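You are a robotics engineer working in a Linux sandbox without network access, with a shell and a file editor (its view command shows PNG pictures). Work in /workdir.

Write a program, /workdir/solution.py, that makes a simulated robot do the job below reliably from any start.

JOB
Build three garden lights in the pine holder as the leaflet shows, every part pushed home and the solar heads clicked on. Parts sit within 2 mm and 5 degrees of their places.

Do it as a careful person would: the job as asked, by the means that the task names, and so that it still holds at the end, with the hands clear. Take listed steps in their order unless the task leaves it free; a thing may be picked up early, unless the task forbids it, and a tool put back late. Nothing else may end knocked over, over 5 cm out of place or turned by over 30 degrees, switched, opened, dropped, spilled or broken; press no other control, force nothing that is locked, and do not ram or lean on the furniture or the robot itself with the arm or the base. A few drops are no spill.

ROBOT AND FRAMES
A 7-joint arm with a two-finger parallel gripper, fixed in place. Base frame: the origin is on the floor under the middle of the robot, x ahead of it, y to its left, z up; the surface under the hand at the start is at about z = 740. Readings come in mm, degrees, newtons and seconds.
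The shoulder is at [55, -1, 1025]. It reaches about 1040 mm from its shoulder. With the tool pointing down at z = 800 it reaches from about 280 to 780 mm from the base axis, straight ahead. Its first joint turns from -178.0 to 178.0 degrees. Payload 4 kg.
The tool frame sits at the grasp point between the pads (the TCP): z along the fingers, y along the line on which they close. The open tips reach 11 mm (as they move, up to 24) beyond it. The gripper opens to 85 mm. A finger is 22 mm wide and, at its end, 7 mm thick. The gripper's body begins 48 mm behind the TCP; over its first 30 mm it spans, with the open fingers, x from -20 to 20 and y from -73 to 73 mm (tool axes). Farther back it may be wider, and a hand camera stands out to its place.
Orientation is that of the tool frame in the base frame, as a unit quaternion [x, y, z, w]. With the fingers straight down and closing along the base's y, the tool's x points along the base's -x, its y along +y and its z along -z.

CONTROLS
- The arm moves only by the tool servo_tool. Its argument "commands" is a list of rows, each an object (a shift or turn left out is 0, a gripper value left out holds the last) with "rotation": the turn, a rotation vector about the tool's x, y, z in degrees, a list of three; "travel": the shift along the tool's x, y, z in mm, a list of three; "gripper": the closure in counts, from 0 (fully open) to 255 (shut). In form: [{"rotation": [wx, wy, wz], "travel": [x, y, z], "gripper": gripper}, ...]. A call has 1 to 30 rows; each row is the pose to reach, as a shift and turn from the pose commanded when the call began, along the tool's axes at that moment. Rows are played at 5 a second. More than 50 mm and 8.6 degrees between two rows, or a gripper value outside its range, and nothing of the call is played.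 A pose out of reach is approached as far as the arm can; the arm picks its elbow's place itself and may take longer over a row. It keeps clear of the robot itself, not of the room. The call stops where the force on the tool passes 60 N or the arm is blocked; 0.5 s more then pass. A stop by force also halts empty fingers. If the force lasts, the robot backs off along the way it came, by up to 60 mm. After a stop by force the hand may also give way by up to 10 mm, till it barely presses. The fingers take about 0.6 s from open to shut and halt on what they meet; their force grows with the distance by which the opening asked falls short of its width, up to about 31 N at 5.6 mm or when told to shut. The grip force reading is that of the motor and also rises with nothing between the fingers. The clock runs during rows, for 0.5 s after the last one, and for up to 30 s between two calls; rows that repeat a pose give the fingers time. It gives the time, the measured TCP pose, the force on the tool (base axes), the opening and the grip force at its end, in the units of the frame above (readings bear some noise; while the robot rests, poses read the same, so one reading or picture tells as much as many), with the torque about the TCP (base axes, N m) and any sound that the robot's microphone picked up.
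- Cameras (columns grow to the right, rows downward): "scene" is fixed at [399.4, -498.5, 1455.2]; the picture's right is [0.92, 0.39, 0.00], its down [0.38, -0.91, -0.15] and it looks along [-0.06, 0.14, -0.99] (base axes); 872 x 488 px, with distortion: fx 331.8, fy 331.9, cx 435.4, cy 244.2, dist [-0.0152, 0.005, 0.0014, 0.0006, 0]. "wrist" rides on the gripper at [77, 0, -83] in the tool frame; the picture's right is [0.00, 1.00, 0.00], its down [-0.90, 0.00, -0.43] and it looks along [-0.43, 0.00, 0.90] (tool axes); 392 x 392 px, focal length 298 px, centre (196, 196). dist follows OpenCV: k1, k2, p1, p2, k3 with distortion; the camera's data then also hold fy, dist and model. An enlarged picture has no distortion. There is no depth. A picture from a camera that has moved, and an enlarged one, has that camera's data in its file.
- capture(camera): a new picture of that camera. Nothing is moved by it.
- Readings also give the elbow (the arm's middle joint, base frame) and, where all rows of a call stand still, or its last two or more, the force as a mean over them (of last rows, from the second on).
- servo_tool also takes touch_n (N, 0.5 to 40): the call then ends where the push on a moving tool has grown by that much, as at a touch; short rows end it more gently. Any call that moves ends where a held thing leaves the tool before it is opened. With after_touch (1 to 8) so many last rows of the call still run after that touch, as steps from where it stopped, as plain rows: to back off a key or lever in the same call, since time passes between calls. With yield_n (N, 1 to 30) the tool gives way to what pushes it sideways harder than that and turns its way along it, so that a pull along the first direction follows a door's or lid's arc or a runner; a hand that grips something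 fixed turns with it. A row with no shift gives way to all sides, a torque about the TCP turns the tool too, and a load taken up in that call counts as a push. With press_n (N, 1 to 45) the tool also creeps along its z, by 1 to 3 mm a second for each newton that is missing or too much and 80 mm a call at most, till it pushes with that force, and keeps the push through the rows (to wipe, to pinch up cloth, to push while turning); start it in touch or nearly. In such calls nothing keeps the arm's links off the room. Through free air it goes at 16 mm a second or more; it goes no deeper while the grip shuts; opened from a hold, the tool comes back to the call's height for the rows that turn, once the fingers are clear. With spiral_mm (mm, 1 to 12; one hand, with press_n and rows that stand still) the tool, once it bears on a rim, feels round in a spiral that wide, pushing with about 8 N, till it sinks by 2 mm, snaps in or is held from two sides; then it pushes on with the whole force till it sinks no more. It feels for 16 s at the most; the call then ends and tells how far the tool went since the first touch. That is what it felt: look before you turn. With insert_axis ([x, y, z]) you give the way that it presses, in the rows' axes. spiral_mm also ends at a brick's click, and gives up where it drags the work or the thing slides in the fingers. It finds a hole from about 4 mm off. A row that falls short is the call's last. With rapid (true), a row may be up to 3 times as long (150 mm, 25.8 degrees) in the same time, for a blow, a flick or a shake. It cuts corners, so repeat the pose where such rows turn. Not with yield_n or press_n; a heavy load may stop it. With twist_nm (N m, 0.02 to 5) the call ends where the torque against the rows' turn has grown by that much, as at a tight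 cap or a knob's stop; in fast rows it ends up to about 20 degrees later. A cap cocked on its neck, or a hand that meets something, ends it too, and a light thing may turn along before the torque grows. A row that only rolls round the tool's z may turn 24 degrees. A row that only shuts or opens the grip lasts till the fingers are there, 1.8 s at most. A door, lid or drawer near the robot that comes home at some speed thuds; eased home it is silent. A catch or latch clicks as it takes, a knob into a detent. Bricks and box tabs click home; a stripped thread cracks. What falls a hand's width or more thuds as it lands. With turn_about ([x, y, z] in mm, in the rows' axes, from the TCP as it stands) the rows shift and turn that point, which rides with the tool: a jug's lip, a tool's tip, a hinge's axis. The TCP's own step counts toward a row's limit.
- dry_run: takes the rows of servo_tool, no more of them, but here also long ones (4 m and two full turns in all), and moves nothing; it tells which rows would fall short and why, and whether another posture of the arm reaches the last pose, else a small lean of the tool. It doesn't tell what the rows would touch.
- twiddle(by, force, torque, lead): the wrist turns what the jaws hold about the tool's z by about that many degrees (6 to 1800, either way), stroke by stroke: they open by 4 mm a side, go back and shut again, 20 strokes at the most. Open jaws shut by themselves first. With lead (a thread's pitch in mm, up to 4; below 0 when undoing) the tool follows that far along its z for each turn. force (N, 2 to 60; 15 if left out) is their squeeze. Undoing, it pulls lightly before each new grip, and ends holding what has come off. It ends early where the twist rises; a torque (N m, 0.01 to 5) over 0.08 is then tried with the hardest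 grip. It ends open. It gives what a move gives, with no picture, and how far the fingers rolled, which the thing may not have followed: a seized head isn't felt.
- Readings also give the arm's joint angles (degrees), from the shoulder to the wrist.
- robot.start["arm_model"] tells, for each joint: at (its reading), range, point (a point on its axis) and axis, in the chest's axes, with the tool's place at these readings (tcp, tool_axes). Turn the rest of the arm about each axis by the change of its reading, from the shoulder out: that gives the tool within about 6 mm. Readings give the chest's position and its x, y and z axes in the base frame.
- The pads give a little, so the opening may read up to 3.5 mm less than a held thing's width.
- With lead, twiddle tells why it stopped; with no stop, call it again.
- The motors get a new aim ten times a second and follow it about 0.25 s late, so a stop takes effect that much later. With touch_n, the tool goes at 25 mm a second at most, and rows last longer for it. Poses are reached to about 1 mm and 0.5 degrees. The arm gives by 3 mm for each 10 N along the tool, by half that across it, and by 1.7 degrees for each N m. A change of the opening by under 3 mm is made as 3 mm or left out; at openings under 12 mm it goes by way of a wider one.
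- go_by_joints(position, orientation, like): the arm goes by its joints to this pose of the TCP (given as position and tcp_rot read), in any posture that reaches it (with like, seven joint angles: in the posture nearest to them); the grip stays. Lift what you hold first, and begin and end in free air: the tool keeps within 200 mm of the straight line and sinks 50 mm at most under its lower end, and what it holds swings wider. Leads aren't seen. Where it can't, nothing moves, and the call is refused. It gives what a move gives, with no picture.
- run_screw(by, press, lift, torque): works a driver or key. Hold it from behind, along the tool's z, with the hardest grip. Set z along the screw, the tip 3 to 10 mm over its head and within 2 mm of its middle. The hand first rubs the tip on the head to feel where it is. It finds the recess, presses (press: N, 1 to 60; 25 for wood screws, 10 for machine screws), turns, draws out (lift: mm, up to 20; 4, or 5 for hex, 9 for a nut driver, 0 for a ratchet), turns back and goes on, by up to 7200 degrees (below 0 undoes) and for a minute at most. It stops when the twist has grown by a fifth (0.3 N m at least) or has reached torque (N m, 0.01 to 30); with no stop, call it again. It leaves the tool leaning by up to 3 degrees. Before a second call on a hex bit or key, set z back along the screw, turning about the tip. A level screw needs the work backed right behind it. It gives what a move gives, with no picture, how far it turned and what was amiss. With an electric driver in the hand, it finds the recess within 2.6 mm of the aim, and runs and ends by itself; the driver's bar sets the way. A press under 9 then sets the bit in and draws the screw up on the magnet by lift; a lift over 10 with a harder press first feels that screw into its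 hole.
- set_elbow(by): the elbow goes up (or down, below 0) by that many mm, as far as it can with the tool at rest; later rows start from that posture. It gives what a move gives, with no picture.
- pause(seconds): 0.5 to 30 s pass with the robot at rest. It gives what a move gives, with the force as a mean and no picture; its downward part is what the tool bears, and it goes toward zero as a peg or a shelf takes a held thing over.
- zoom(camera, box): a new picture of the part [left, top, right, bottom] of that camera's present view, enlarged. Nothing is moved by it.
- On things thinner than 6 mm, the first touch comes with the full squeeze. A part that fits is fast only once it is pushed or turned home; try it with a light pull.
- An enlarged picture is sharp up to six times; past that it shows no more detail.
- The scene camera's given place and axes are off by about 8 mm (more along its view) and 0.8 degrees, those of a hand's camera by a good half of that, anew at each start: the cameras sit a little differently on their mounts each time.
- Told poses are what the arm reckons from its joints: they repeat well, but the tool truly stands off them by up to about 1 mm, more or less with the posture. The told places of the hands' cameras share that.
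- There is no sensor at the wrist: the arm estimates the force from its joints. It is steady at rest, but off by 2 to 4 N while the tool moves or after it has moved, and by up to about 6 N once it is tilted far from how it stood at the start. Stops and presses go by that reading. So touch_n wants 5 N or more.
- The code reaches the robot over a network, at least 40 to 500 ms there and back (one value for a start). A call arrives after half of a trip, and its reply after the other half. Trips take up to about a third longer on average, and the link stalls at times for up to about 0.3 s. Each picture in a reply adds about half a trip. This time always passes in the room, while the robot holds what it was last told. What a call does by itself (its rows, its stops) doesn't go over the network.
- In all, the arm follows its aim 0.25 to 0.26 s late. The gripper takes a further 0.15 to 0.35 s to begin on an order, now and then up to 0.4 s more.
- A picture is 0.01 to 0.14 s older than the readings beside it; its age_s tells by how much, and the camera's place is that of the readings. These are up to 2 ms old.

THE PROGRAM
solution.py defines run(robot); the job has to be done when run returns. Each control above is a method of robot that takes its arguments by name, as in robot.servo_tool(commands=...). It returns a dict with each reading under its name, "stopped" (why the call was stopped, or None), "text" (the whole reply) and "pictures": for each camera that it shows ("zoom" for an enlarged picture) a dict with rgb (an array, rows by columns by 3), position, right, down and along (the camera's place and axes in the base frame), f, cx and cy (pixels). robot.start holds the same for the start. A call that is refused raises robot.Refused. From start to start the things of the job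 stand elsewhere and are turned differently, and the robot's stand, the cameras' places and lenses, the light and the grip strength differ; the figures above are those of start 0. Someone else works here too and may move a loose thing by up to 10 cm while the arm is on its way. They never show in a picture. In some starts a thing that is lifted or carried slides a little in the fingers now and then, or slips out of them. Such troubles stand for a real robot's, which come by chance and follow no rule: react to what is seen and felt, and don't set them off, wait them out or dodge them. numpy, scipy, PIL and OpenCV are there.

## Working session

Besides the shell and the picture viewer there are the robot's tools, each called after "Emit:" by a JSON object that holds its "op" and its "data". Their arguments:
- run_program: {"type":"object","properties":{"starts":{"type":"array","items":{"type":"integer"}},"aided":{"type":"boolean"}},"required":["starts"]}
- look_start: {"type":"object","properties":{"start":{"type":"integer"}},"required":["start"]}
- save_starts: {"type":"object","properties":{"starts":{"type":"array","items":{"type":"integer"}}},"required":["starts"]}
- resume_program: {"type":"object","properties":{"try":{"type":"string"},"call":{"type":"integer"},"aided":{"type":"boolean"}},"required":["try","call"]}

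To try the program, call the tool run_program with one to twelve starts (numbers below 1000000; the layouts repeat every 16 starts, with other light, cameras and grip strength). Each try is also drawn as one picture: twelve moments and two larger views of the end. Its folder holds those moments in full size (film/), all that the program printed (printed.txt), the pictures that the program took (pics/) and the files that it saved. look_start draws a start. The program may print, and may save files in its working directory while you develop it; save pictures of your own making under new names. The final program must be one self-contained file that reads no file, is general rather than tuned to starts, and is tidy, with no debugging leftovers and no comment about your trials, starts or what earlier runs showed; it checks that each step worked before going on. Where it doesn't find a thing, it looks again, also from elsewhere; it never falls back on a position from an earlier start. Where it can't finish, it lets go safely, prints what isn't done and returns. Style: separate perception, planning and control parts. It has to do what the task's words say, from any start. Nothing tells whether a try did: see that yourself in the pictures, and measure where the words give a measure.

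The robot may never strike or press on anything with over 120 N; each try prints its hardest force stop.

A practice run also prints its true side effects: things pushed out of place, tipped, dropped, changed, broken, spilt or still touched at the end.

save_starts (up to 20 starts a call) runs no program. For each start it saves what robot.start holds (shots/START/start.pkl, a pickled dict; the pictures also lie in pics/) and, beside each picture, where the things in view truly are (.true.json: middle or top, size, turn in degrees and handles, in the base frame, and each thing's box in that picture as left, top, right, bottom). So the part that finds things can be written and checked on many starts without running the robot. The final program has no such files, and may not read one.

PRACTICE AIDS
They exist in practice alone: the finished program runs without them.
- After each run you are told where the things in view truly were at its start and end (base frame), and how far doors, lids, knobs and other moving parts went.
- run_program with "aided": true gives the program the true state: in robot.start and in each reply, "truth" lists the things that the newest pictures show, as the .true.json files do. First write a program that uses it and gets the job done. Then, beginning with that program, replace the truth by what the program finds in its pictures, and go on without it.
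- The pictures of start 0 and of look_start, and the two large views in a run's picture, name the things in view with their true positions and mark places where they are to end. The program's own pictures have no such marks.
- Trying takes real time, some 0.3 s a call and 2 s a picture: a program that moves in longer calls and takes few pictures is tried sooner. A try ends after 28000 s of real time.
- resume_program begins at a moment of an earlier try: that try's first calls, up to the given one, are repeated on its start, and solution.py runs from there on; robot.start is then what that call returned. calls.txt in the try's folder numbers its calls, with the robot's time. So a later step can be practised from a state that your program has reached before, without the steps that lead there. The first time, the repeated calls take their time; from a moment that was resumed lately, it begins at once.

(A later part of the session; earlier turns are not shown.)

```bash
cd /workdir/dev; cat src/c_planning.py src/d_control.py
```

```text
# ======================================================================================
# Planning: reach, clearance, routes and grasps
# ======================================================================================

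class Kinematics:
    """The arm with its elbow up, which leaves six joints and a closed solution."""
    FLIP = np.diag([-1.0, -1.0, 1.0])
    SPARE = np.array([5.0, 5.0, 0.0, 3.0, 5.0, 5.0, 12.0])
    SWING = np.array([55.0, 50.0, 50.0, 60.0, 90.0, 80.0, 120.0])       # the most in one go

    def __init__(self, start):
        model = start["arm_model"]
        points = np.array(model["point"])
        self.shoulder = np.array([*points[0, :2], points[1, 2]]) + start["chest position"]
        self.upper = norm(points[3] - points[1])
        self.fore = norm(points[5] - points[3])
        self.hand = norm(model["tcp"] - points[5])
        self.limits = np.array(model["range"])[:, 1] - self.SPARE
        self.longest = self.upper + self.fore - 7.0

    def wrist(self, pose):
        return pose.p - self.hand * pose.R[:, 2]

    def elbow(self, joints):
        return self.shoulder + rot_z(joints[0]) @ rot_y(joints[1]) @ UP * self.upper

    def forward(self, joints):
        forearm = rot_z(joints[0]) @ rot_y(joints[1]) @ rot_z(-joints[2]) @ rot_y(joints[3])
        axes = forearm @ rot_z(-joints[4]) @ rot_y(joints[5]) @ rot_z(-joints[6]) @ self.FLIP
        return Pose(self.elbow(joints) + self.fore * forearm[:, 2] + self.hand * axes[:, 2], axes)

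    def nearest_joints(self, pose):
        """Joint angles for a pose, in range or not."""
        arm = self.wrist(pose) - self.shoulder
        cosine = (arm @ arm - self.upper ** 2 - self.fore ** 2) / (2 * self.upper * self.fore)
        bend = acos(min(1.0, max(-1.0, cosine)))
        pitch = (atan2(hypot(arm[0], arm[1]), arm[2])
                 - atan2(self.fore * sin(bend), self.upper + self.fore * cos(bend)))
        rest = (rot_z(bearing(arm)) @ rot_y(degrees(pitch + bend))).T @ pose.R @ self.FLIP
        roll = wrap(bearing(rest[:, 2]), 180.0)
        rest = rot_z(-roll) @ rest
        nod = degrees(atan2(rest[0, 2], rest[2, 2]))
        spin = bearing((rot_y(-nod) @ rest)[:, 0])
        return np.array([bearing(arm), degrees(pitch), 0.0, degrees(bend), -roll, nod, -spin])

    def joints(self, pose):
        """Joint angles for a pose, or None if it is out of reach."""
        if norm(self.wrist(pose) - self.shoulder) > self.longest + 0.5:
            return None
        joints = self.nearest_joints(pose)
        return joints if np.all(np.abs(joints) <= self.limits) else None

    def drawn_in(self, pose):
        """The pose, shifted level towards the shoulder if it lies too far out."""
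        arm = self.wrist(pose) - self.shoulder
        excess = hypot(arm[0], arm[1]) - sqrt(max(self.longest ** 2 - arm[2] ** 2, 0.0))
        return pose.moved(-max(excess, 0.0) * heading(bearing(arm)))

    def swings(self, first, last):
        """Postures on the way to another. The wrist is rolled level where it bends through."""
        stops = [first, last]
        if first[5] * last[5] < 0:
            straight = first + (last - first) * first[5] / (first[5] - last[5])
            if abs(straight[4]) > 35:
                stops.insert(1, np.array([*straight[:4], 0.0, 0.0, straight[4] + straight[6]]))
        postures = []
        for a, b in zip(stops, stops[1:]):
            postures += list(np.linspace(a, b, int(np.max(np.abs(b - a) / self.SWING)) + 2)[1:])
        return postures


class Obstacles:
    """The table with the boxes and round parts on it, for telling clearances."""

    def __init__(self, boxes, parts):
        self.boxes = list(boxes)
        self.middles = np.array([part.middle for part in parts]).reshape(-1, 3)
        self.axes = np.array([part.axis for part in parts]).reshape(-1, 3)
        self.radii = np.array([part.shape.radius for part in parts])
        self.halves = np.array([part.shape.length / 2 for part in parts])

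    def clearance(self, spheres):
        """The least gap between the spheres and the things on the table."""
        points, gaps = spheres[:, :3], np.full(len(spheres), 500.0)
        for box in self.boxes:
            beyond = np.abs((points - box.pose.p) @ box.pose.R) - box.half
            gaps = np.minimum(gaps, self._distance(beyond))
        if len(self.radii):
            offsets = points[:, None] - self.middles
            along = np.einsum("ijk,jk->ij", offsets, self.axes)
            across = np.sqrt(np.abs(np.einsum("ijk,ijk->ij", offsets, offsets) - along ** 2))
            beyond = np.stack([across - self.radii, np.abs(along) - self.halves], axis=-1)
            gaps = np.minimum(gaps, self._distance(beyond).min(axis=1))
        return float((gaps - spheres[:, 3]).min())

    @staticmethod
    def _distance(beyond):
        return norm(np.maximum(beyond, 0.0), axis=-1) + np.minimum(beyond.max(axis=-1), 0.0)


class Body:
    """What moves with the tool: the hand at an opening and the part that it holds."""

    def __init__(self, kinematics, opening, held=None):
        self.kinematics = kinematics
        self.spheres = hand_spheres(round(opening))
        if held is not None:
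            ends = held.rings(10)
            skin = np.concatenate([ends, (ends[1:] + ends[:-1]) / 2]).reshape(-1, 3)
            self.spheres = np.vstack([self.spheres, np.column_stack([skin, np.ones(len(skin))])])

    def clearance(self, joints, obstacles):
        """The least gap to anything. The table's height is sure, so its gap counts more."""
        pose = self.kinematics.forward(joints)
        forearm = np.linspace(self.kinematics.wrist(pose), self.kinematics.elbow(joints), 8)
        spheres = np.block([[pose.apply(self.spheres[:, :3]), self.spheres[:, 3:]],
                            [forearm, np.full((8, 1), 46.0)]])
        over_table = spheres[:, 2] - spheres[:, 3] - TABLE_Z
        over_table *= np.where(spheres[:, 3] > 1, 1.0, 10.0)
        return min(obstacles.clearance(spheres), over_table.min())

    def cost(self, poses, obstacles):
        """How awkward the worst of some poses is; infinite if one is out of reach or too tight."""
        worst = 0.0
        for pose in poses:
            joints = self.kinematics.joints(pose)
            gap = -1.0 if joints is None else self.clearance(joints, obstacles)
            if gap < 2.5:
                return np.inf
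            bend, roll, nod, spin = np.abs(joints[3:])
            worst = max(worst, max(22 - gap, 0) ** 2 / 6 + max(30 - bend, bend - 138, 0)
                        + max(roll - 50, 0) + max(nod - 105, 0) + max(15 - nod, 0) * roll / 40
                        + 0.04 * spin + max(spin - 125, 0))
        return worst


def plan_route(posture, goal, body, obstacles):
    """The postures along the lowest clear way up, across and down to a pose; or None."""
    kinematics = body.kinematics
    start, last = kinematics.forward(posture), kinematics.nearest_joints(goal)
    ends = min(body.clearance(posture, obstacles), body.clearance(last, obstacles))
    low, high = sorted((start.p[2], goal.p[2]))
    best, best_gap = None, min(ends, 5.0) - 2.0
    for height in np.arange(low, max(high, 1160) + 1, 35):
        tops = [kinematics.nearest_joints(kinematics.drawn_in(end.moved((height - end.p[2]) * UP)))
                for end in (start, goal) if height > end.p[2]]
        route = [posture]
        for stop in tops + [last]:
            route += kinematics.swings(route[-1], stop)
        gap = min(body.clearance(joints, obstacles) for a, b in zip(route, route[1:])
                  for joints in np.linspace(a, b, int(np.abs(b - a).max() / 2) + 2))
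        if gap > best_gap:
            best, best_gap = route[1:], gap
        if gap >= min(ends, 25.0) - 2.0:
            break
    return best


@dataclass(frozen=True, eq=False)
class Hold:
    """A pose of the tool with a part between the fingers."""
    cost: float
    pose: Pose
    part: Part

    @property
    def held(self):
        """The part in the tool frame."""
        return self.part.carried_by(self.pose.inverse())


def pad_point(part, axes):
    """Where on the pads a part's waist is to sit (tool frame), for a tool with these axes."""
    tip = tip_reach(part.shape.width - 2)
    down, along = -UP @ axes, part.axis @ axes
    if part.shape is SPIKE:
        x, depth = 5.0 * np.sign(along[0]), 8.5
    else:
        x, depth = 0.0, 13.0
    room = part.waist[2] - part.lowest - 2.5 - abs(down[1]) * (part.shape.free_opening / 2 + 7)

    def deepest(x):
        return (room - abs(down[0]) * PAD_HALF_WIDTH + down[0] * x) / down[2]

    if part.shape is not SPIKE and deepest(x) < depth:
        x = np.clip(14 * down[0], -5.5, 5.5)
    depth = min(depth, deepest(x))
    return np.array([x, 0.0, tip - depth]) if depth > 4 else None


def pose_with(held, part, closing):
    """The tool pose that puts a held part in a place, with the fingers closing along a line."""
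    def frame(axis, side):
        side = unit(side - (side @ axis) * axis)
        return np.column_stack([np.cross(side, axis), side, axis])

    axes = frame(part.axis, closing) @ frame(held.axis, Y).T
    return Pose(part.foot - axes @ held.foot, axes)


def pose_for(held, part, yaw):
    """The same, with the fingers level and the camera's side towards yaw."""
    return pose_with(held, part, heading(yaw - 90))


def yaw_of(pose):
    return bearing(pose.R[:, 1]) + 90


class Planner:
    """Chooses how to grip a part and how to set it in its place."""
    HOVER = 80.0
    YAWS = np.arange(0, 360, 15)

    def __init__(self, kinematics, bench):
        self.kinematics, self.bench = kinematics, bench

    def obstacles(self, without=()):
        parts = [part for part in self.bench.parts if not any(part is other for other in without)]
        return Obstacles(self.bench.furniture + self.bench.trays, parts)

    def over(self, pose, height=HOVER):
        return self.kinematics.drawn_in(pose.moved(height * UP))

    def grasps(self, part, without=()):
        """The ways to take a part, the easiest first."""
        if 4 < part.tilt < 176:
            yaws = bearing(part.axis) + np.array([0, 180])
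            choices = product(yaws, range(-60, 61, 3), (0, -10, 10, -20, 20))
        else:
            choices = product(self.YAWS, range(0, 50, 7), (0,))
        body = Body(self.kinematics, part.shape.free_opening)
        obstacles = self.obstacles([part, *without])
        holds = []
        for yaw, lean, roll in choices:
            axes = rotation(roll * part.axis) @ tool_axes(yaw, lean)
            point = pad_point(part, axes)
            if point is not None:
                pose = Pose(part.waist - axes @ point, axes)
                cost = body.cost([pose, self.over(pose)], obstacles)
                cost += 0.3 * abs(lean) + 0.004 * lean ** 2 + 4 * abs(roll)
                holds.append(Hold(cost, pose, part))
        return sorted((hold for hold in holds if hold.cost < np.inf), key=lambda hold: hold.cost)

    def seating_pose(self, held, light, yaw):
        """Where to let go of a held part: at home, or as deep as the fingers can follow it."""
        pose = pose_for(held, light.seat(), yaw)
        pads = hand_spheres(round(held.shape.width))
        lowest = pose.apply(pads[pads[:, 3] == 0, :3])[:, 2].min()
        return pose.moved(max(light.hole[2] + 4 - lowest, 0.0) * UP)

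    def seating(self, held, light, yaws=YAWS, without=()):
        """The easiest way to set a held part on a light; its cost is infinite if none works."""
        body = Body(self.kinematics, held.shape.free_opening)
        obstacles = self.obstacles([*light.parts[-1:], *without])
        holds = []
        for yaw in yaws:
            pose = self.seating_pose(held, light, yaw)
            cost = body.cost([pose, pose.moved(self.HOVER * UP)], obstacles)
            lean = angle_between(pose.R[:, 2], -UP)
            holds.append(Hold(cost + 0.004 * lean ** 2, pose, held.carried_by(pose)))
        return min(holds, key=lambda hold: hold.cost)

    def direct_grasp(self, part, light, without=()):
        """The easiest grasp from which a part can go straight onto a light, or None."""
        best, seatings = Hold(np.inf, None, part), {}
        for grasp in self.grasps(part, without):
            if grasp.cost > best.cost:
                break
            key = tuple(grasp.held.axis.round(2))
            if key not in seatings:
                seatings[key] = self.seating(grasp.held, light, without=[part, *without]).cost
            if grasp.cost + seatings[key] < best.cost:
                best = replace(grasp, cost=grasp.cost + seatings[key])
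        return best if best.cost < np.inf else None

    def free_places(self, without=()):
        """A few places on the table that have room round them and are easy to reach."""
        obstacles = self.obstacles(without)

        def drawback(place):
            room = obstacles.clearance(np.array([[*place[:2], TABLE_Z + 10, 0.0]]))
            return 0.3 * abs(norm((place - self.kinematics.shoulder)[:2]) - 560) - min(room, 130)

        places = []
        for place in sorted(self.bench.places, key=drawback)[:60]:
            if all(norm(place - other) > 70 for other in places):
                places.append(place)
        return places[:6]

    def set_downs(self, held, tilt, places, without=()):
        """The ways to lay a held part on the table at a tilt, the easiest first."""
        body = Body(self.kinematics, held.shape.free_opening)
        obstacles = self.obstacles(without)
        holds = []
        for place, yaw, flip in product(places, self.YAWS, (0, 180) if tilt % 180 else (0,)):
            part = resting(held.shape, tilt, yaw, TABLE_Z).moved(place)
            pose = pose_for(held, part, yaw + flip)
            room = obstacles.clearance(np.array([[*part.middle, held.shape.length / 2 + 20]]))
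            if pose.R[2, 2] < -0.45 and room > 10:
                holds.append(Hold(body.cost([pose, self.over(pose)], obstacles), pose, part))
        return sorted((hold for hold in holds if hold.cost < np.inf), key=lambda hold: hold.cost)

    def lay_over(self, held, light, without=()):
        """Where to lay a held part so that it can be taken anew for a light, or None."""
        places = self.free_places(without)
        best = Hold(np.inf, None, held)
        for tilt in held.shape.rests:
            if tilt < 180 and (tilt > 0 or held.shape is not REFLECTOR):
                for hold in self.set_downs(held, tilt, places, without)[:40:3]:
                    if hold.cost < best.cost - 30:
                        after = self.direct_grasp(hold.part, light, without)
                        if after is not None and hold.cost + after.cost < best.cost:
                            best = replace(hold, cost=hold.cost + after.cost)
        return best if best.cost < np.inf else None

    def grasp(self, part, light):
        """The best grasp on a part, if need be one from which it has to be laid over; or None."""
        direct = self.direct_grasp(part, light)
        if direct is not None:
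            return direct
        tried = set()
        for grasp in self.grasps(part):
            key = tuple((grasp.held.axis * 4).round())
            if key not in tried and self.lay_over(grasp.held, light, [part]) is not None:
                return replace(grasp, cost=grasp.cost + 1000)
            tried.add(key)
        return None

# ======================================================================================
# Control: the arm and the gripper
# ======================================================================================

class Setback(Exception):
    """A step did not work out. It may be tried again after a new look."""


class Arm:
    """Plays poses as servo rows and keeps track of the pose that was last commanded."""
    MOST_ROWS = 30
    TOUCH = 7.0
    GIVE = 0.3              # mm for each newton

    def __init__(self, robot, kinematics):
        self.robot, self.kinematics = robot, kinematics
        self.reading = robot.start
        self.commanded = self.pose
        self.snapped = False
        self.still = True

    @property
    def pose(self):
        return Pose(np.array(self.reading["position"], float),
                    Rotation.from_quat(self.reading["tcp_rot"]).as_matrix())

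    @property
    def joints(self):
        return np.array(self.reading["joint angles"], float)

    @property
    def opening(self):
        return self.reading["opening"]

    @property
    def force(self):
        return np.array(self.reading.get("mean force", self.reading["ft_force"]), float)

    def _note(self, reading, aim):
        """Take in a reply. Tells whether the call ran to its end."""
        self.reading, self.still = reading, False
        self.snapped |= "snap" in str(reading.get("heard"))
        whole = not reading["stopped"] and "out of reach" not in reading["text"]
        self.commanded = aim if whole else self.pose
        return whole

    def play(self, poses, opening=None, **options):
        """One servo call with a row for each pose. Tells whether it ran to its end."""
        rows = []
        for pose in poses:
            shift, turn = self.commanded.step_to(pose)
            rows.append({"travel": shift.tolist(), "rotation": turn.tolist()})
            if opening is not None:
                rows[-1]["gripper"] = round(255 * (1 - min(opening / FULL_OPENING, 1.0)))
        return self._note(self.robot.servo_tool(commands=rows, **options), poses[-1])

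    def follow(self, route, step=35.0, **options):
        """Go along a route through free air, easing in and out."""
        route = [self.commanded] + list(route)
        lengths = [max(norm(shift) / step, norm(turn) / 7.0, 1e-6)
                   for shift, turn in (a.step_to(b) for a, b in zip(route, route[1:]))]
        marks = np.concatenate([[0.0], np.cumsum(lengths)])
        count = int(marks[-1]) + 3
        pace = np.minimum(np.minimum(np.arange(count), np.arange(count)[::-1]) + 1, 3)
        places = np.interp(np.cumsum(pace) / pace.sum() * marks[-1], marks, range(len(route)))
        poses = [route[int(at)].towards(route[int(at) + 1], at % 1) for at in places[:-1]]
        poses += [route[-1]] * 2
        for first in range(0, len(poses), self.MOST_ROWS):
            if not self.play(poses[first:first + self.MOST_ROWS], **options):
                return False
        self.commanded = self.commanded.towards(self.pose, 0.5)
        return True

    def swing(self, joints):
        """Go to a posture by the joints, or along the same way by rows if that is refused."""
        way = [self.kinematics.forward(stop) for stop in np.linspace(self.joints, joints, 12)[1:]]
        pose = way[-1]
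        try:
            reading = self.robot.go_by_joints(
                position=pose.p.tolist(), like=joints.tolist(),
                orientation=Rotation.from_matrix(pose.R).as_quat().tolist())
        except self.robot.Refused:
            return self.follow(way)
        return self._note(reading, pose)

    def settle(self):
        """Let the arm come to rest, so that its reading holds for the next pictures."""
        if not self.still:
            self._note(self.robot.pause(seconds=0.5), self.commanded)
            self.still = True

    def align(self, pose, within):
        """Creep down onto a pose that is close by, taking out the sideways error on the way."""
        for share in (0.45, 0.55, 1, 1, 1, 1):
            self.settle()
            stage = pose.moved((1 - share) * (self.pose.p[2] - pose.p[2]) * UP)
            shift, turn = self.pose.step_to(stage)
            miss = pose.p - self.pose.p
            if norm(miss[:2]) < within and abs(miss[2]) < 1.2 and norm(turn) < 0.6:
                break
            aim = Pose(self.commanded.apply(shift), self.commanded.R @ rotation(turn))
            self.play(subdivide([self.commanded, aim], 4, 3) + [aim])

    def lower(self, depth, step):
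        """Go straight down until something is touched. Tells whether the way was free."""
        step = max(step, depth / (self.MOST_ROWS - 2))
        poses = subdivide([self.commanded, self.commanded.moved(-depth * UP)], step, 5)
        return self.play(poses + poses[-1:], touch_n=self.TOUCH)

    def press(self, line, floor, force, rest):
        """Push down a plumb line until the force is up by so much or the floor is passed."""
        for _ in range(14):
            missing = force - (self.force[2] - rest)
            if missing < 1 or self.pose.p[2] < floor:
                break
            shift = 0.8 * (line - self.pose.p) * LEVEL - min(0.5 + self.GIVE * missing, 3.5) * UP
            aim = self.commanded.moved(shift)
            if not self.play([self.commanded.towards(aim, 0.5), aim, aim]):
                break
        self.play([Pose(self.pose.p, self.commanded.R)] * 2)

    def set_opening(self, opening):
        self.play([self.commanded] * 3, opening=opening)
```

```bash
cd /workdir/dev; sed -n 1,360p src/b_perception.py
```

```text
# ======================================================================================
# Perception: pictures, outlines, calibration and finding things
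# ======================================================================================

CAMERA_AXES = ("right", "down", "along")


class View:
    """A picture with its camera. mount is the camera's shift and turn off its told place."""

    def __init__(self, picture, mount=np.zeros(6)):
        self.picture = picture
        self.rgb = picture["rgb"]
        axes = np.column_stack([picture[name] for name in CAMERA_AXES])
        left, _, right = np.linalg.svd(axes)
        told = Pose(np.array(picture["position"], float), left @ right)
        self.pose = Pose(told.apply(mount[:3]), told.R @ rotation(mount[3:]))
        self.focal = picture["f"]
        self.centre = np.array([picture["cx"], picture["cy"]]) - 0.5
        self.size = np.array(self.rgb.shape[1::-1])

    def project(self, points):
        local = (points - self.pose.p) @ self.pose.R
        return local[..., :2] / np.maximum(local[..., 2:], 5.0) * self.focal + self.centre

    def scale(self, points):
        """Pixels per millimetre at the points."""
        return self.focal / np.maximum((points - self.pose.p) @ self.pose.R[:, 2], 5.0)

    def on_level(self, pixels, z):
        rays = (pixels - self.centre) / self.focal @ self.pose.R[:, :2].T + self.pose.R[:, 2]
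        return self.pose.p + rays * (z - self.pose.p[2]) / np.minimum(rays[..., 2:], -0.02)

    def shows(self, pixels, margin=0.0):
        return np.all((pixels >= margin) & (pixels <= self.size - 1 - margin), axis=-1)

    def lookup(self, image, pixels):
        index = np.clip(np.rint(pixels).astype(int), 0, self.size - 1)
        return image[index[..., 1], index[..., 0]]

    def cover(self, lumps, grow=0):
        """The pixels that the convex hulls of some point sets cover."""
        mask = np.zeros(self.rgb.shape[:2], np.uint8)
        for points in lumps:
            hull = cv2.convexHull(np.rint(self.project(points)).astype(np.int32))
            cv2.fillConvexPoly(mask, hull, 1)
        return grown(mask, grow)


def disc(radius):
    return cv2.getStructuringElement(cv2.MORPH_ELLIPSE, (2 * int(radius) + 1,) * 2)


def grown(mask, radius):
    return cv2.dilate(mask.astype(np.uint8), disc(radius)) > 0


def shrunk(mask, radius):
    return ~grown(~mask, radius)


def pixels_of(mask):
    return np.argwhere(mask)[:, ::-1].astype(float)


def blobs(mask, least):
    """The pixels of each connected patch that has at least so many."""
    count, labels, stats, _ = cv2.connectedComponentsWithStats(mask.astype(np.uint8))
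    return [pixels_of(labels == i) for i in range(1, count) if stats[i, cv2.CC_STAT_AREA] >= least]


def part_lumps(part):
    rings = part.rings(20)
    return list(np.concatenate([rings[:-1], rings[1:]], axis=1))


def finger_lumps(pose, opening):
    gap, tip = opening / 2, tip_reach(opening)
    sections = ((12, gap, gap + 8, tip), (13, gap, gap + 20, tip - 38),
                (20, gap, gap + 32, tip - 42), (20, 12, 72, -55))
    lumps = []
    for side in (-1, 1):
        rings = [[(sx * x, side * y, z) for sx in (-1, 1) for y in (inner, outer)]
                 for x, inner, outer, z in sections]
        lumps += [pose.apply(np.array(a + b)) for a, b in zip(rings, rings[1:])]
    return lumps


# ---- Fitting a part's outline to a picture --------------------------------------------

@dataclass(frozen=True, eq=False)
class Outline:
    points: np.ndarray      # on the part's visible edges
    normals: np.ndarray     # outwards, square to the edge and to the line of sight
    contrast: np.ndarray

    def select(self, keep):
        return Outline(self.points[keep], self.normals[keep], self.contrast[keep])

    def in_picture(self, view):
        pixels = view.project(self.points)
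        along = np.cross(self.normals, unit(self.points - view.pose.p))
        along = unit(view.project(self.points + 0.1 * along) - pixels)
        across = view.project(self.points + 0.1 * self.normals) - pixels
        return pixels, unit(across - along * np.sum(across * along, axis=1, keepdims=True))


def edge_samples(shape, eye_radius, eye_height, spacing=2.5):
    """Rows of radius, height, angle, radial and upward run (0 on circles), contrast, is-rim."""
    corners = np.array([(0, shape.profile[0][1])] + [point[:2] for point in shape.profile]
                       + [(0, shape.length)], float)
    runs = np.diff(corners, axis=0)
    sideways = runs[:, 1] * eye_radius
    ahead = -runs[:, 1] * corners[:-1, 0] - runs[:, 0] * (eye_height - corners[:-1, 1])

    def circle(radius):
        return np.linspace(0, 2 * np.pi, max(40, int(2 * np.pi * radius / spacing)), False)

    rows = []
    for i, (radius, height, contrast) in enumerate(shape.profile):
        if contrast is None:
            continue
        fin = height < shape.finned
        if runs[i, 0] * runs[i + 1, 1] > runs[i, 1] * runs[i + 1, 0] and not fin:
            angles = circle(radius)
            facing = np.outer(np.cos(angles), sideways[i:i + 2]) + ahead[i:i + 2]
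            rows += [(radius, height, a, 0, 0, contrast, 0) for a in angles[facing.prod(1) < 0]]
        if abs(ahead[i + 1]) < abs(sideways[i + 1]) or fin:
            angle = acos(0.0 if fin else -ahead[i + 1] / sideways[i + 1])
            spoke = np.array([cos(angle), sin(angle), 0.0])
            sight = unit(radius * spoke + (-eye_radius, 0, height - eye_height))
            run = runs[i + 1, 0] * spoke + runs[i + 1, 1] * UP
            count = int(sqrt(max(run @ run - (run @ sight) ** 2, 0.0)) / spacing) + 1
            rows += [(*(corners[i + 1] + (k + 0.5) / count * runs[i + 1]), side * angle,
                      *runs[i + 1], contrast, 0) for k in range(count) for side in (-1, 1)]
    for radius, height, contrast in shape.rims:
        rows += [(radius, height, a, 0, 0, contrast, 1) for a in circle(radius)]
    return np.array(rows, float)


def outline(part, eye):
    """The silhouette of a part and the rims that are seen from the eye."""
    shape, offset = part.shape, eye - part.foot
    eye_height = offset @ part.axis
    across = unit(np.cross(part.axis, offset + 1e-3 * X))
    frame = np.column_stack([np.cross(across, part.axis), across, part.axis])
    eye = offset @ frame
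    radius, height, angle, run, rise, contrast, is_rim = edge_samples(shape, eye[0], eye_height).T
    spokes = np.column_stack([np.cos(angle), np.sin(angle), np.zeros_like(angle)])
    points = spokes * radius[:, None] + np.outer(height, UP)
    tangents = np.where(rise[:, None] > 0, spokes * run[:, None] + np.outer(rise, UP),
                        np.cross(UP, spokes))
    sight = unit(points - eye)
    normals = unit(np.cross(tangents, sight))
    normals *= np.where(np.sum(normals * spokes, axis=1) < 0, -1, 1)[:, None]

    depths = np.arange(-60.5, 61, 1.5)
    probes = points[:, None] + depths[:, None] * sight[:, None]
    radii, heights = np.array([point[:2] for point in shape.profile], float).T
    girth = np.minimum(*(np.interp(probes[..., 2] + slack, heights, radii, 0, 0)
                         for slack in (-0.2, 0.2)))
    inside = (norm(probes[..., :2], axis=2) < girth - 0.3) & (probes[..., 2] > shape.finned)
    hidden = inside[:, depths < 0].any(axis=1) & (not shape.clear)
    seen = np.where(is_rim > 0, ~hidden, ~inside.any(axis=1))
    return Outline(points @ frame.T + part.foot, normals @ frame.T, contrast).select(seen)


def edge_strength(slopes, contrast):
    """How well colour slopes [..., rgb] across an edge suit its expected contrast."""
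    return np.where(contrast == 0, np.sqrt(np.mean(slopes ** 2, axis=-1)),
                    contrast * slopes.mean(axis=-1))


@dataclass(frozen=True, eq=False)
class Match:
    part: Part
    quality: float          # how well its outline lies on edges of the picture, 0 to 1
    points: int = 0         # how many points of the outline this rests on


class Matcher:
    """Fits outlines to one picture. Hidden pixels and points under a height are left out.

    A reach is how far to search along x, y and z. A freedom is how far a part is likely to
    be shifted along and turned about them.
    """
    FAINT = 0.12            # the weakest slope that counts, in root grey levels per mm
    LEAST_POINTS = 16
    COARSE, FINE = 2.5, 0.8

    def __init__(self, view, near, hidden=None, above=-np.inf):
        self.view, self.hidden, self.above = view, hidden, above
        self.scale = float(view.scale(near))
        rgb = view.rgb.astype(np.float32)
        self.colours = cv2.GaussianBlur(rgb, (0, 0), max(0.7, 0.2 * self.scale))
        self.slopes = {}
        for step in (self.COARSE, self.FINE):
            tones = cv2.GaussianBlur(np.sqrt(rgb + 4), (0, 0), max(0.8, 0.5 * step * self.scale))
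            self.slopes[step] = np.stack(np.gradient(tones * self.scale, axis=(1, 0)), axis=2)

    def visible(self, part):
        """The edges in view and the number of points that they are to be judged by."""
        edges = outline(part, self.view.pose.p)
        edges = edges.select(edges.points[:, 2] > self.above)
        pixels = self.view.project(edges.points)
        keep = self.view.shows(pixels, 3)
        if self.hidden is not None:
            keep &= ~self.view.lookup(self.hidden, pixels)
        return edges.select(keep), max(keep.sum(), 0.6 * len(keep), self.LEAST_POINTS)

    def search(self, part, reach, step):
        """The best match on a grid of shifts."""
        edges, count = self.visible(part)
        if len(edges.points) < self.LEAST_POINTS:
            return Match(part, 0.0)
        share = len(edges.points) / count
        edges = edges.select(slice(None, None, 3 if step == self.COARSE else 1))
        counts = (np.array(reach) / step).astype(int)
        shifts = step * (np.indices(2 * counts + 1).reshape(3, -1).T - counts)
        pixels = self.view.project(edges.points + shifts[:, None])
        slopes = self.view.lookup(self.slopes[step], pixels)
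        u, v = edges.in_picture(self.view)[1].astype(np.float32).T[..., None]
        square = edge_strength(slopes[:, :, 0] * u + slopes[:, :, 1] * v, edges.contrast)
        askew = np.abs(slopes[:, :, 1] * u - slopes[:, :, 0] * v).mean(axis=-1)
        votes = np.maximum(square - 1.5 * askew, 0) / (np.abs(square) + self.FAINT / 2)
        scores = share * np.mean(votes * self.view.shows(pixels), axis=1)
        return Match(part.moved(shifts[scores.argmax()]), float(scores.max()), count)

    def offsets(self, edges, window):
        """How far outside each outline point its edge lies in the picture, and how sure it is."""
        pixels, across = edges.in_picture(self.view)
        reach = max(2.5, window * self.scale)
        steps = np.arange(-int(2 * reach) - 2, int(2 * reach) + 3) / 2
        grid = (pixels[:, None] + steps[:, None] * across[:, None]).astype(np.float32)
        colours = cv2.remap(self.colours, grid, None, cv2.INTER_CUBIC,
                            borderMode=cv2.BORDER_REPLICATE)
        level = 2 * np.sqrt(colours.mean(axis=(1, 2), keepdims=True) + 4)
        slopes = (colours[:, 2:] - colours[:, :-2]) * self.scale / level
        strength = edge_strength(slopes, edges.contrast[:, None])
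        before, middle, after = strength[:, :-2], strength[:, 1:-1], strength[:, 2:]
        peaks = np.where((middle >= before) & (middle > after), np.maximum(middle, 0), 0)
        steps = steps[2:-2]
        best = np.arange(len(pixels)), (np.sqrt(peaks) * np.exp(-(steps / reach) ** 2)).argmax(1)
        bend = np.minimum(before[best] - 2 * middle[best] + after[best], -1e-9)
        found = steps[best[1]] + np.clip(0.25 * (before[best] - after[best]) / bend, -0.5, 0.5)
        per_mm = np.sum((self.view.project(edges.points + edges.normals) - pixels) * across, 1)
        return found / per_mm, np.clip(peaks[best] / self.FAINT - 0.5, 0, 1)

    def refine(self, part, freedom):
        """Draw the outline onto the edges next to it."""
        stiffness, total = (0.6 / np.array(freedom)) ** 2, np.zeros(6)
        for window in (2.0, 1.5, 1.0, 1.0, 0.7, 0.7):
            edges, _ = self.visible(part)
            if len(edges.points) < self.LEAST_POINTS:
                return Match(part, 0.0)
            offsets, sureness = self.offsets(edges, window)
            levers = np.radians(np.cross(edges.points - part.waist, edges.normals))
            effect = np.hstack([edges.normals, levers])
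            step, spread = np.zeros(6), max(0.3 * window, part.shape.slack)
            for _ in range(3):
                weights = sureness / (1 + ((offsets - effect @ step) / spread) ** 2)
                step = np.linalg.solve((effect.T * weights) @ effect + np.diag(stiffness),
                                       (effect.T * weights) @ offsets - stiffness * total)
            total += step
            part = part.turned(step[3:]).moved(step[:3])
        return self.search(part, (0, 0, 0), self.FINE)

    def fit(self, guesses, reach, freedom):
        """Search from every guess, first coarsely and then finely, and refine the best."""
        def best(matches, count):
            return sorted(matches, key=lambda match: -match.quality * sqrt(match.points))[:count]

        if max(reach) > 6:
            guesses = [match.part for match in
                       best((self.search(guess, reach, self.COARSE) for guess in guesses), 3)]
            reach = np.minimum(reach, 3.5)
        close = best((self.search(guess, reach, self.FINE) for guess in guesses), 2)
        return best((self.refine(match.part, freedom) for match in close), 1)[0]

    def shade_suits(self, part):
        """Whether the part looks as dark as it should, or lets the background through."""
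        light = self.colours.mean(axis=2)
        free = np.ones(light.shape, bool) if self.hidden is None else ~self.hidden
        inside = self.view.cover(part_lumps(part)) & free
        if not inside.any():
            return False
        shade = light[inside] / np.percentile(light[free], 70)
        share = np.mean((shade < 0.55) | (shade > 1.35) & part.shape.clear)
        return part.shape.dark[0] <= share <= part.shape.dark[1]


def stripe_direction(view, head):
    """The direction of the stripes on a solar head's panel."""
    frame = frame_along(head.axis)
    grid = np.stack(np.meshgrid(*[np.arange(-22, 22, 0.2)] * 2), axis=-1)
    pixels = view.project(head.top + grid @ frame[:, :2].T).astype(np.float32)
    face = cv2.remap(np.sqrt(view.rgb.mean(axis=2, dtype=np.float32)), pixels, None,
                     cv2.INTER_LINEAR, borderMode=cv2.BORDER_REPLICATE)
    down, right = np.gradient(cv2.GaussianBlur(face, (0, 0), 2.5))
    weight, angle, radius = np.hypot(down, right), np.arctan2(down, right), norm(grid, axis=-1)
    square = np.angle(np.sum((weight ** 2 * np.exp(4j * angle))[radius < 21]), deg=True) / 4
    rough = np.angle(np.sum((weight * np.exp(2j * angle))[radius < 13]), deg=True) / 2
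    return frame @ heading(rough + wrap(square - rough, 90.0) + 90)


# ---- Colours and furniture ------------------------------------------------------------

class Colours:
    """Sorts the pixels of a wide picture into blue table, wood and other things on the table."""

    def __init__(self, view):
        rgb = cv2.GaussianBlur(view.rgb.astype(np.float32), (0, 0), 1.0) + 6
        blueness, light = np.log(rgb[..., 2] / rgb[..., 0]), rgb.mean(axis=2)
        lit = light > 0.6 * np.median(light)
        bluish = lit & (blueness >= np.percentile(blueness[lit], 88))
        for _ in range(3):
            tint = blueness - np.median(blueness[bluish])
            bluish = lit & (np.abs(tint) < 0.1)
        self.light = light / np.median(light[bluish])
        self.table = (np.abs(tint) < 0.11) & (self.light > 0.4)
        self.wood = (tint < -0.58) & (self.light > 0.33)
        hull = np.zeros(light.shape, np.uint8)
        patches = blobs(shrunk(self.table, 2), 0.004 * light.size)
        if patches:
            cv2.fillConvexPoly(hull, cv2.convexHull(np.vstack(patches).astype(np.int32)), 1)
        self.within = hull > 0
        self.other = self.within & ~self.table & ~self.wood
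        self.glassy = self.table & (light > 1.02 * ndimage.median_filter(light, 9))


def table_bearings(view, shoulder):
    """The bearings from the shoulder between which the blue table lies, or None."""
    patches = blobs(shrunk(Colours(view).table, 2), 1500)
    if not patches:
        return None
    points = view.on_level(np.vstack(patches), TABLE_Z) - shoulder
    points = points[norm(points[:, :2], axis=1) < 900]
    if len(points) < 500:
        return None
    return np.percentile(np.degrees(np.arctan2(points[:, 1], points[:, 0])), [0.5, 99.5])


def holes_in(view):
    """The places of dark round holes in wood, taken to be at the holder's height."""
    colours = Colours(view)
    around = cv2.morphologyEx(colours.light, cv2.MORPH_CLOSE, disc(16))
    in_wood = cv2.blur(colours.wood.astype(np.float32), (35, 35)) > 0.3
    holes = []
    for pixels in blobs((colours.light < 0.55 * around) & in_wood, 25):
        place = view.on_level(pixels.mean(axis=0), HOLDER_TOP)
        if 80 < len(pixels) / view.scale(place) ** 2 < 400:
            match = Matcher(view, place).refine(Part(HOLE, place, UP), (10, 10) + (0.01,) * 4)
            if match.quality > 0.7:
                holes.append(match.part.foot)
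    return holes


def find_holder(views):
    """The three holes of the holder, evenly spaced on a line, or None."""
```

```bash
cd /workdir/dev; sed -n 360,702p src/b_perception.py
```

```text
    """The three holes of the holder, evenly spaced on a line, or None."""
    places = [hole for view in views for hole in holes_in(view)]
    rows = [(abs(norm(a - b) - 2 * HOLE_PITCH) + norm((a + b) / 2 - middle), (a, middle, b))
            for a, b in combinations(places, 2) for middle in places]
    error, row = min(rows, key=lambda entry: entry[0], default=(np.inf, None))
    return np.array(row) if error < 10 else None


def standing_box(middle, yaw, size):
    return Box(Pose(np.array([*middle[:2], TABLE_Z + size[2] / 2]), rot_z(yaw)), np.array(size) / 2)


def find_leaflet(views, shoulder):
    """The standing leaflet as boxes for its sheet and its prop, found by its foot line."""
    border = []
    for view in views:
        colours = Colours(view)
        paper = shrunk(grown(colours.other & (colours.light > 0.8), 2), 2)
        paper &= grown(shrunk(paper, 9), 20)
        border.append(view.on_level(pixels_of(paper & grown(colours.table, 2)), TABLE_Z))
    points = np.vstack(border) - shoulder
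    if len(points) < 200:
        return []
    lines = []
    for yaw in bearing(np.median(points, axis=0)) + np.arange(-60, 60, 0.5):
        votes, bins = np.histogram(points @ heading(yaw), np.arange(400, 1200, 4.0))
        votes = votes[1:] + votes[:-1]
        lines.append((votes.max(), yaw, bins[votes.argmax() + 1]))
    votes, yaw, distance = max(lines)
    if votes < 200:
        return []
    back, along = heading(yaw), heading(yaw + 90)
    places = np.sort(points[np.abs(points @ back - distance) < 6] @ along)
    first = np.argmax(np.searchsorted(places, places + LEAFLET_WIDTH) - np.arange(len(places)))
    foot = shoulder + distance * back + (places[first] + LEAFLET_WIDTH / 2) * along
    foot[2] = TABLE_Z
    slope = rot_z(yaw) @ rot_y(LEAFLET_LEAN)
    half = np.array([4, LEAFLET_WIDTH / 2 + 8, LEAFLET_HEIGHT / 2 + 4])
    return [Box(Pose(foot + slope[:, 2] * LEAFLET_HEIGHT / 2, slope), half),
            standing_box(foot + 135 * back, yaw, (130, LEAFLET_WIDTH + 16, 120))]


class TableMap:
    """The table from above, put together from wide views with their hidden pixels."""
    CELL, EXTENT = 4.0, 1100

    def __init__(self, views, hidden):
        steps = np.arange(-self.EXTENT, self.EXTENT, self.CELL)
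        self.grid = np.stack(np.meshgrid(steps, steps, [TABLE_Z + 16]), axis=-1)[:, :, 0]
        seen, wood, table = np.zeros((3,) + self.grid.shape[:2])
        for view, mask in zip(views, hidden):
            colours, pixels = Colours(view), view.project(self.grid)
            shown = view.shows(pixels) & ~view.lookup(mask, pixels)
            seen += shown
            wood += shown & view.lookup(colours.wood & colours.within, pixels)
            table += shown & view.lookup(colours.table, pixels)
        self.wood, self.table = wood > 0.5 * seen, table > 0

    def trays(self):
        """The low wooden things, the parts board and the dish block, as boxes."""
        boxes = []
        for cells in blobs(grown(shrunk(grown(self.wood, 1), 3), 2), 250):
            places = (cells * self.CELL - self.EXTENT).astype(np.float32)
            middle, size, yaw = cv2.minAreaRect(places)
            height = BOARD_HEIGHT if min(size) > 100 else DISH_BLOCK_HEIGHT
            boxes.append(standing_box(middle, yaw, (*np.add(size, self.CELL), height)))
        return boxes

    def inner_places(self):
        """Places on the table that lie well away from its edges."""
        inner = shrunk(ndimage.binary_fill_holes(grown(self.table, 3)), 110 / self.CELL)
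        return self.grid[::6, ::6][inner[::6, ::6]] * LEVEL


# ---- Calibrating the hand camera ------------------------------------------------------

def pad_outline(eye):
    """The edges of the open fingertips that stand out against the background (tool frame)."""
    gap, tip = FULL_OPENING / 2, tip_reach(FULL_OPENING)
    edges = (((10, gap + 1, tip - 2.3), (10, gap + 6, tip - 2.3)), ((5, gap, tip), (-5, gap, tip)),
             ((-PAD_HALF_WIDTH, gap, tip - 7), (-PAD_HALF_WIDTH, gap, tip - 27)))
    points, normals = [], []
    for side, (first, last) in product((-1, 1), edges):
        line = np.linspace(first, last, 8) * (1, side, 1)
        normal = unit(np.cross(line[-1] - line[0], line[0] - eye))
        outwards = np.sign(normal @ (line[0] - (0, side * (gap + 4), tip - 15)))
        points += list(line)
        normals += [outwards * normal] * len(line)
    return Outline(np.array(points), np.array(normals), np.zeros(len(points)))


def calibrate(pictures, holes):
    """The camera's mount and the holes, from pictures of the holder with the fingers open.

    The holes, seen from many sides, give the camera's turn; the fingertips, which are the
    same in every picture, give its place.
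    """
    sightings = []
    for picture in pictures:
        view = View(picture)
        for place in holes_in(view):
            gaps = norm(holes - place, axis=1)
            if gaps.min() < 25:
                sightings.append((picture, gaps.argmin(), view.project(place)))
    if len(sightings) < 10:
        return None

    def row(values):
        return values[6:9] + np.outer([-1, 0, 1], HOLE_PITCH * heading(values[9]))

    def misses(values, pad_pixels=None):
        gaps = [(View(picture, values[:6]).project(row(values)[index]) - pixel) / 0.4
                for picture, index, pixel in sightings]
        gaps += [values[:3] / 5, values[3:6] / 0.5, [(values[8] - HOLDER_TOP) / 1.0]]
        if pad_pixels is not None:
            shifts = View(steady, values[:6]).project(pads.points) - pad_pixels
            gaps.append(np.sum(shifts * across, axis=1) * sureness / 0.6)
        return np.concatenate(gaps)

    values = np.array([0.0] * 6 + [*holes.mean(axis=0), bearing(holes[2] - holes[0])])
    values = least_squares(misses, values, loss="soft_l1").x
    steady = dict(pictures[0], position=CAMERA.p, **dict(zip(CAMERA_AXES, CAMERA.R.T)),
                  rgb=np.median([picture["rgb"] for picture in pictures], axis=0))
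    for window in (3.0, 1.5, 0.8):
        view = View(steady, values[:6])
        pads = pad_outline(view.pose.p)
        offsets, sureness = Matcher(view, np.zeros(3)).offsets(pads, window)
        across = pads.in_picture(view)[1]
        found = view.project(pads.points + offsets[:, None] * pads.normals)
        values = least_squares(misses, values, loss="soft_l1", args=(found,)).x
    return values[:6], row(values)



# ---- The bench as it is known, and looking at it --------------------------------------

class Light:
    """A hole of the holder with the parts that have been fitted there."""

    def __init__(self, hole):
        self.hole, self.parts = hole, []

    @property
    def needs(self):
        return STEPS[len(self.parts)] if len(self.parts) < len(STEPS) else None

    def seat(self):
        """The next part as it will sit when it is home."""
        x, y, _ = self.parts[-1].waist if self.parts else self.hole
        return Part(self.needs, np.array([x, y, self.hole[2] + self.needs.seat]), UP)


class Bench:
    """The holder with its lights, the furniture and the loose parts."""

    def __init__(self, holes):
        self.lights = [Light(hole) for hole in holes]
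        self.yaw = bearing(holes[2] - holes[0])
        self.holder = standing_box(holes[1], self.yaw, HOLDER_SIZE)
        self.brackets = standing_box(holes[1], self.yaw, BRACKETS_SIZE)
        self.leaflet, self.trays, self.loose = [], [], []
        self.places = np.zeros((0, 3))

    @property
    def furniture(self):
        return [self.holder, self.brackets] + self.leaflet

    @property
    def fitted(self):
        return [part for light in self.lights for part in light.parts]

    @property
    def parts(self):
        return self.loose + self.fitted

    def hidden_in(self, view):
        """The pixels that show the fingers, the furniture or the lights."""
        lumps = [box.corners() for box in self.furniture] + view.picture["fingers"]
        lumps += [lump for part in self.fitted for lump in part_lumps(part)]
        return view.cover(lumps, 3)

    def map_out(self, views, shoulder):
        self.leaflet = find_leaflet(views, shoulder) or self.leaflet
        table = TableMap(views, [self.hidden_in(view) for view in views])
        self.trays, self.places = table.trays(), table.inner_places()

    def note(self, part):
        """Enter a loose part in place of whatever was thought to be there."""
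        self.loose = [other for other in self.loose if norm(other.middle - part.middle) > 20]
        self.loose.append(part)

    def forget(self, part):
        self.loose = [other for other in self.loose if other is not part]

    def unexplained(self, view):
        """The pixels of a wide view that may show parts which are not known yet."""
        colours = Colours(view)
        trays = view.cover([tray.corners() for tray in self.trays])
        known = view.cover([lump for part in self.loose for lump in part_lumps(part)], 4)
        known |= grown(self.hidden_in(view), 2)
        known |= grown(trays, 5) & ~shrunk(trays, 5) & (colours.light > 0.45)
        return (colours.other | colours.glassy) & shrunk(colours.within, 3) & ~known

    def lacking(self, parts):
        """The shapes of which there are too few among some parts for all the lights."""
        shapes = [part.shape for part in parts]
        return [shape for shape in STEPS if shapes.count(shape) < len(self.lights)]

    def ways_to_rest(self, place, toppled):
        """Shape, tilt and level of the parts as they are laid out, or of missing ones toppled."""
        trays = [tray for tray in self.trays if tray.margin(place) > -60]
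        levels = [tray.top for tray in trays]
        if all(tray.margin(place) < 35 for tray in trays):
            levels.append(TABLE_Z)
        shapes = self.lacking(self.parts if toppled else self.fitted)
        ways = [(shape, tilt, level) for shape, level in product(shapes, levels)
                for tilt in shape.rests if toppled or tilt == 0]
        if SPIKE in shapes and TABLE_Z + BOARD_HEIGHT in levels:
            ways.append((SPIKE, 90, TABLE_Z + CRADLE_HEIGHT - SPIKE.radius))
        return ways

    def has_room_for(self, part, level):
        """Whether a part can be resting on that level where it is."""
        tops = [tray.top for tray in self.trays if tray.margin(part.middle) > 0]
        beneath = max(tops, default=TABLE_Z)
        return ((level > TABLE_Z) == (beneath > TABLE_Z)
                and all(norm(part.middle - other.middle) > 20 for other in self.loose))


AT_REST = (5, 5, 0.3, 0.3, 0.3, 6)


def identify(bench, view, place, toppled):
    """The best match for a loose part at about a place in a close view."""
    matcher = Matcher(view, place, bench.hidden_in(view))
    best = Match(None, 0.0)
    for shape, tilt, level in bench.ways_to_rest(place, toppled):
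        yaws = np.arange(0, 360, 5 if shape.length > 90 else 10) if tilt % 180 else [0]
        guesses = [resting(shape, tilt, yaw, level) for yaw in yaws]
        height = (guesses[0].middle[2] + guesses[0].waist[2]) / 2
        shift = view.on_level(view.project(place), height) * LEVEL
        match = matcher.fit([guess.moved(shift) for guess in guesses], (33, 33, 0), AT_REST)
        if (match.quality > best.quality and bench.has_room_for(match.part, level)
                and matcher.shade_suits(match.part)):
            best = match
    return best


class Eyes:
    """The hand camera. It looks from wherever the arm stands."""
    SURE, LIKELY = 0.58, 0.48

    def __init__(self, robot, arm):
        self.robot, self.arm = robot, arm
        self.lens = robot.start["pictures"]["wrist"]
        self.mount = np.zeros(6)

    def _view(self, picture, in_tool=False):
        """The view of a picture, placed by the tool's reading or in the tool's own frame."""
        tool = Pose(self.arm.pose.p, View(picture).pose.R @ CAMERA.R.T)
        return View(self._mounted(picture, ORIGIN if in_tool else tool), self.mount)

    def _mounted(self, picture, tool):
        return dict(picture, position=tool.apply(CAMERA.p),
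                    fingers=finger_lumps(tool, self.arm.opening),
                    **dict(zip(CAMERA_AXES, (tool.R @ CAMERA.R).T)))

    def wide(self):
        self.arm.settle()
        return self._view(self.robot.capture(camera="wrist")["pictures"]["wrist"])

    def close_up(self, place, reach, in_tool=False):
        """An enlarged view that reaches so far round a place."""
        self.arm.settle()
        view = View(self._mounted(self.lens, ORIGIN if in_tool else self.arm.pose), self.mount)
        side = int(np.clip(2 * reach * view.scale(place), view.size[0] / 6, view.size.min()))
        left, top = np.clip(view.project(place) - side / 2, 0, view.size - side).astype(int)
        box = [int(left), int(top), int(left + side), int(top + side)]
        return self._view(self.robot.zoom(camera="wrist", box=box)["pictures"]["zoom"], in_tool)

    def scan(self, bench):
        """Enter the new parts in view. Gives close views of what could not be told, with places."""
        view = self.wide()
        left, doubtful = bench.unexplained(view), []
        scale = float(view.scale(view.on_level(view.centre, TABLE_Z + 30)))
        window = disc(min(32 * scale, 60)).astype(np.float32)
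        for _ in range(16):
            area = cv2.filter2D(left.astype(np.float32), -1, window,
                                borderType=cv2.BORDER_CONSTANT) / scale ** 2
            _, most, _, pixel = cv2.minMaxLoc(cv2.GaussianBlur(area, (0, 0), 6 * scale))
            if most < 200:
                break
            place = view.on_level(np.array(pixel), TABLE_Z + 30)
            close = self.close_up(place, 85)
            match = identify(bench, close, place, toppled=False)
            if match.quality > self.SURE:
                bench.note(match.part)
                left &= ~view.cover(part_lumps(match.part), 4)
            else:
                doubtful.append((close, place))
                left &= cv2.circle(np.ones(left.shape, np.uint8), pixel, int(30 * scale), 0, -1) > 0
        return doubtful

    def puzzle_out(self, bench, doubtful):
        """Enter the missing parts that doubtful views show, however they lie; the surest first."""
        matches = [identify(bench, view, place, toppled=True) for view, place in doubtful
                   if all(norm((place - part.middle)[:2]) > 25 for part in bench.loose)]
        for match in sorted(matches, key=lambda match: -match.quality):
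            if (match.quality > self.LIKELY and match.part.shape in bench.lacking(bench.parts)
                    and all(norm(match.part.middle - part.middle) > 35 for part in bench.loose)):
                bench.note(match.part)

    def locate(self, part):
        """A loose part again, if it is still close to its place; else None."""
        view = self.close_up(part.middle, max(part.shape.length / 2, part.shape.radius) + 25)
        matcher = Matcher(view, part.middle, view.cover(view.picture["fingers"], 3))
        turns = (-6, -3, 0, 3, 6) if 5 < part.tilt < 175 else (0,)
        match = matcher.fit([part.turned(turn * UP) for turn in turns], (15, 15, 0), AT_REST)
        return match.part if match.quality > 0.42 else None

    def in_hand(self, held):
        """The held part as it now sits in the fingers, and the view (tool frame); or None."""
        shape = held.shape
        view = self.close_up(held.at(0.6 * shape.length), 55, in_tool=True)
        matcher = Matcher(view, held.waist, view.cover(view.picture["fingers"], 3))
        match = matcher.fit([held.turned(turn * Y) for turn in range(-32, 33, 4)], (13, 0, 18),
                            (3, 0.3, 3, 0.3, 5, 0.3))
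        unmoved = matcher.refine(held, (0.5, 0.3, 0.5, 0.3, 1, 0.3))
        if unmoved.quality > 0.9 * match.quality:
            match = unmoved
        return (match.part, view) if match.quality > 0.35 else None

    def on_light(self, light):
        """The part that a light needs next, if it is on it, home or not; else None."""
        seat = light.seat()
        shape = seat.shape
        view = self.close_up(seat.at(shape.grip_height + 5), 55)
        matcher = Matcher(view, seat.waist, view.cover(view.picture["fingers"], 3),
                          above=seat.foot[2] + shape.overlap * (shape in (SPIKE, REFLECTOR)))
        sway = 0.2 + 0.01 * (seat.waist[2] - light.hole[2])
        guesses = [seat.moved(lift * UP) for lift in np.arange(0, shape.overlap + 2, 2.0)]
        match = matcher.fit(guesses, (3 * sway, 3 * sway, 0), (sway, sway, 3, 0.3, 0.3, 0.3))
        return match.part if match.quality > 0.45 else None
```

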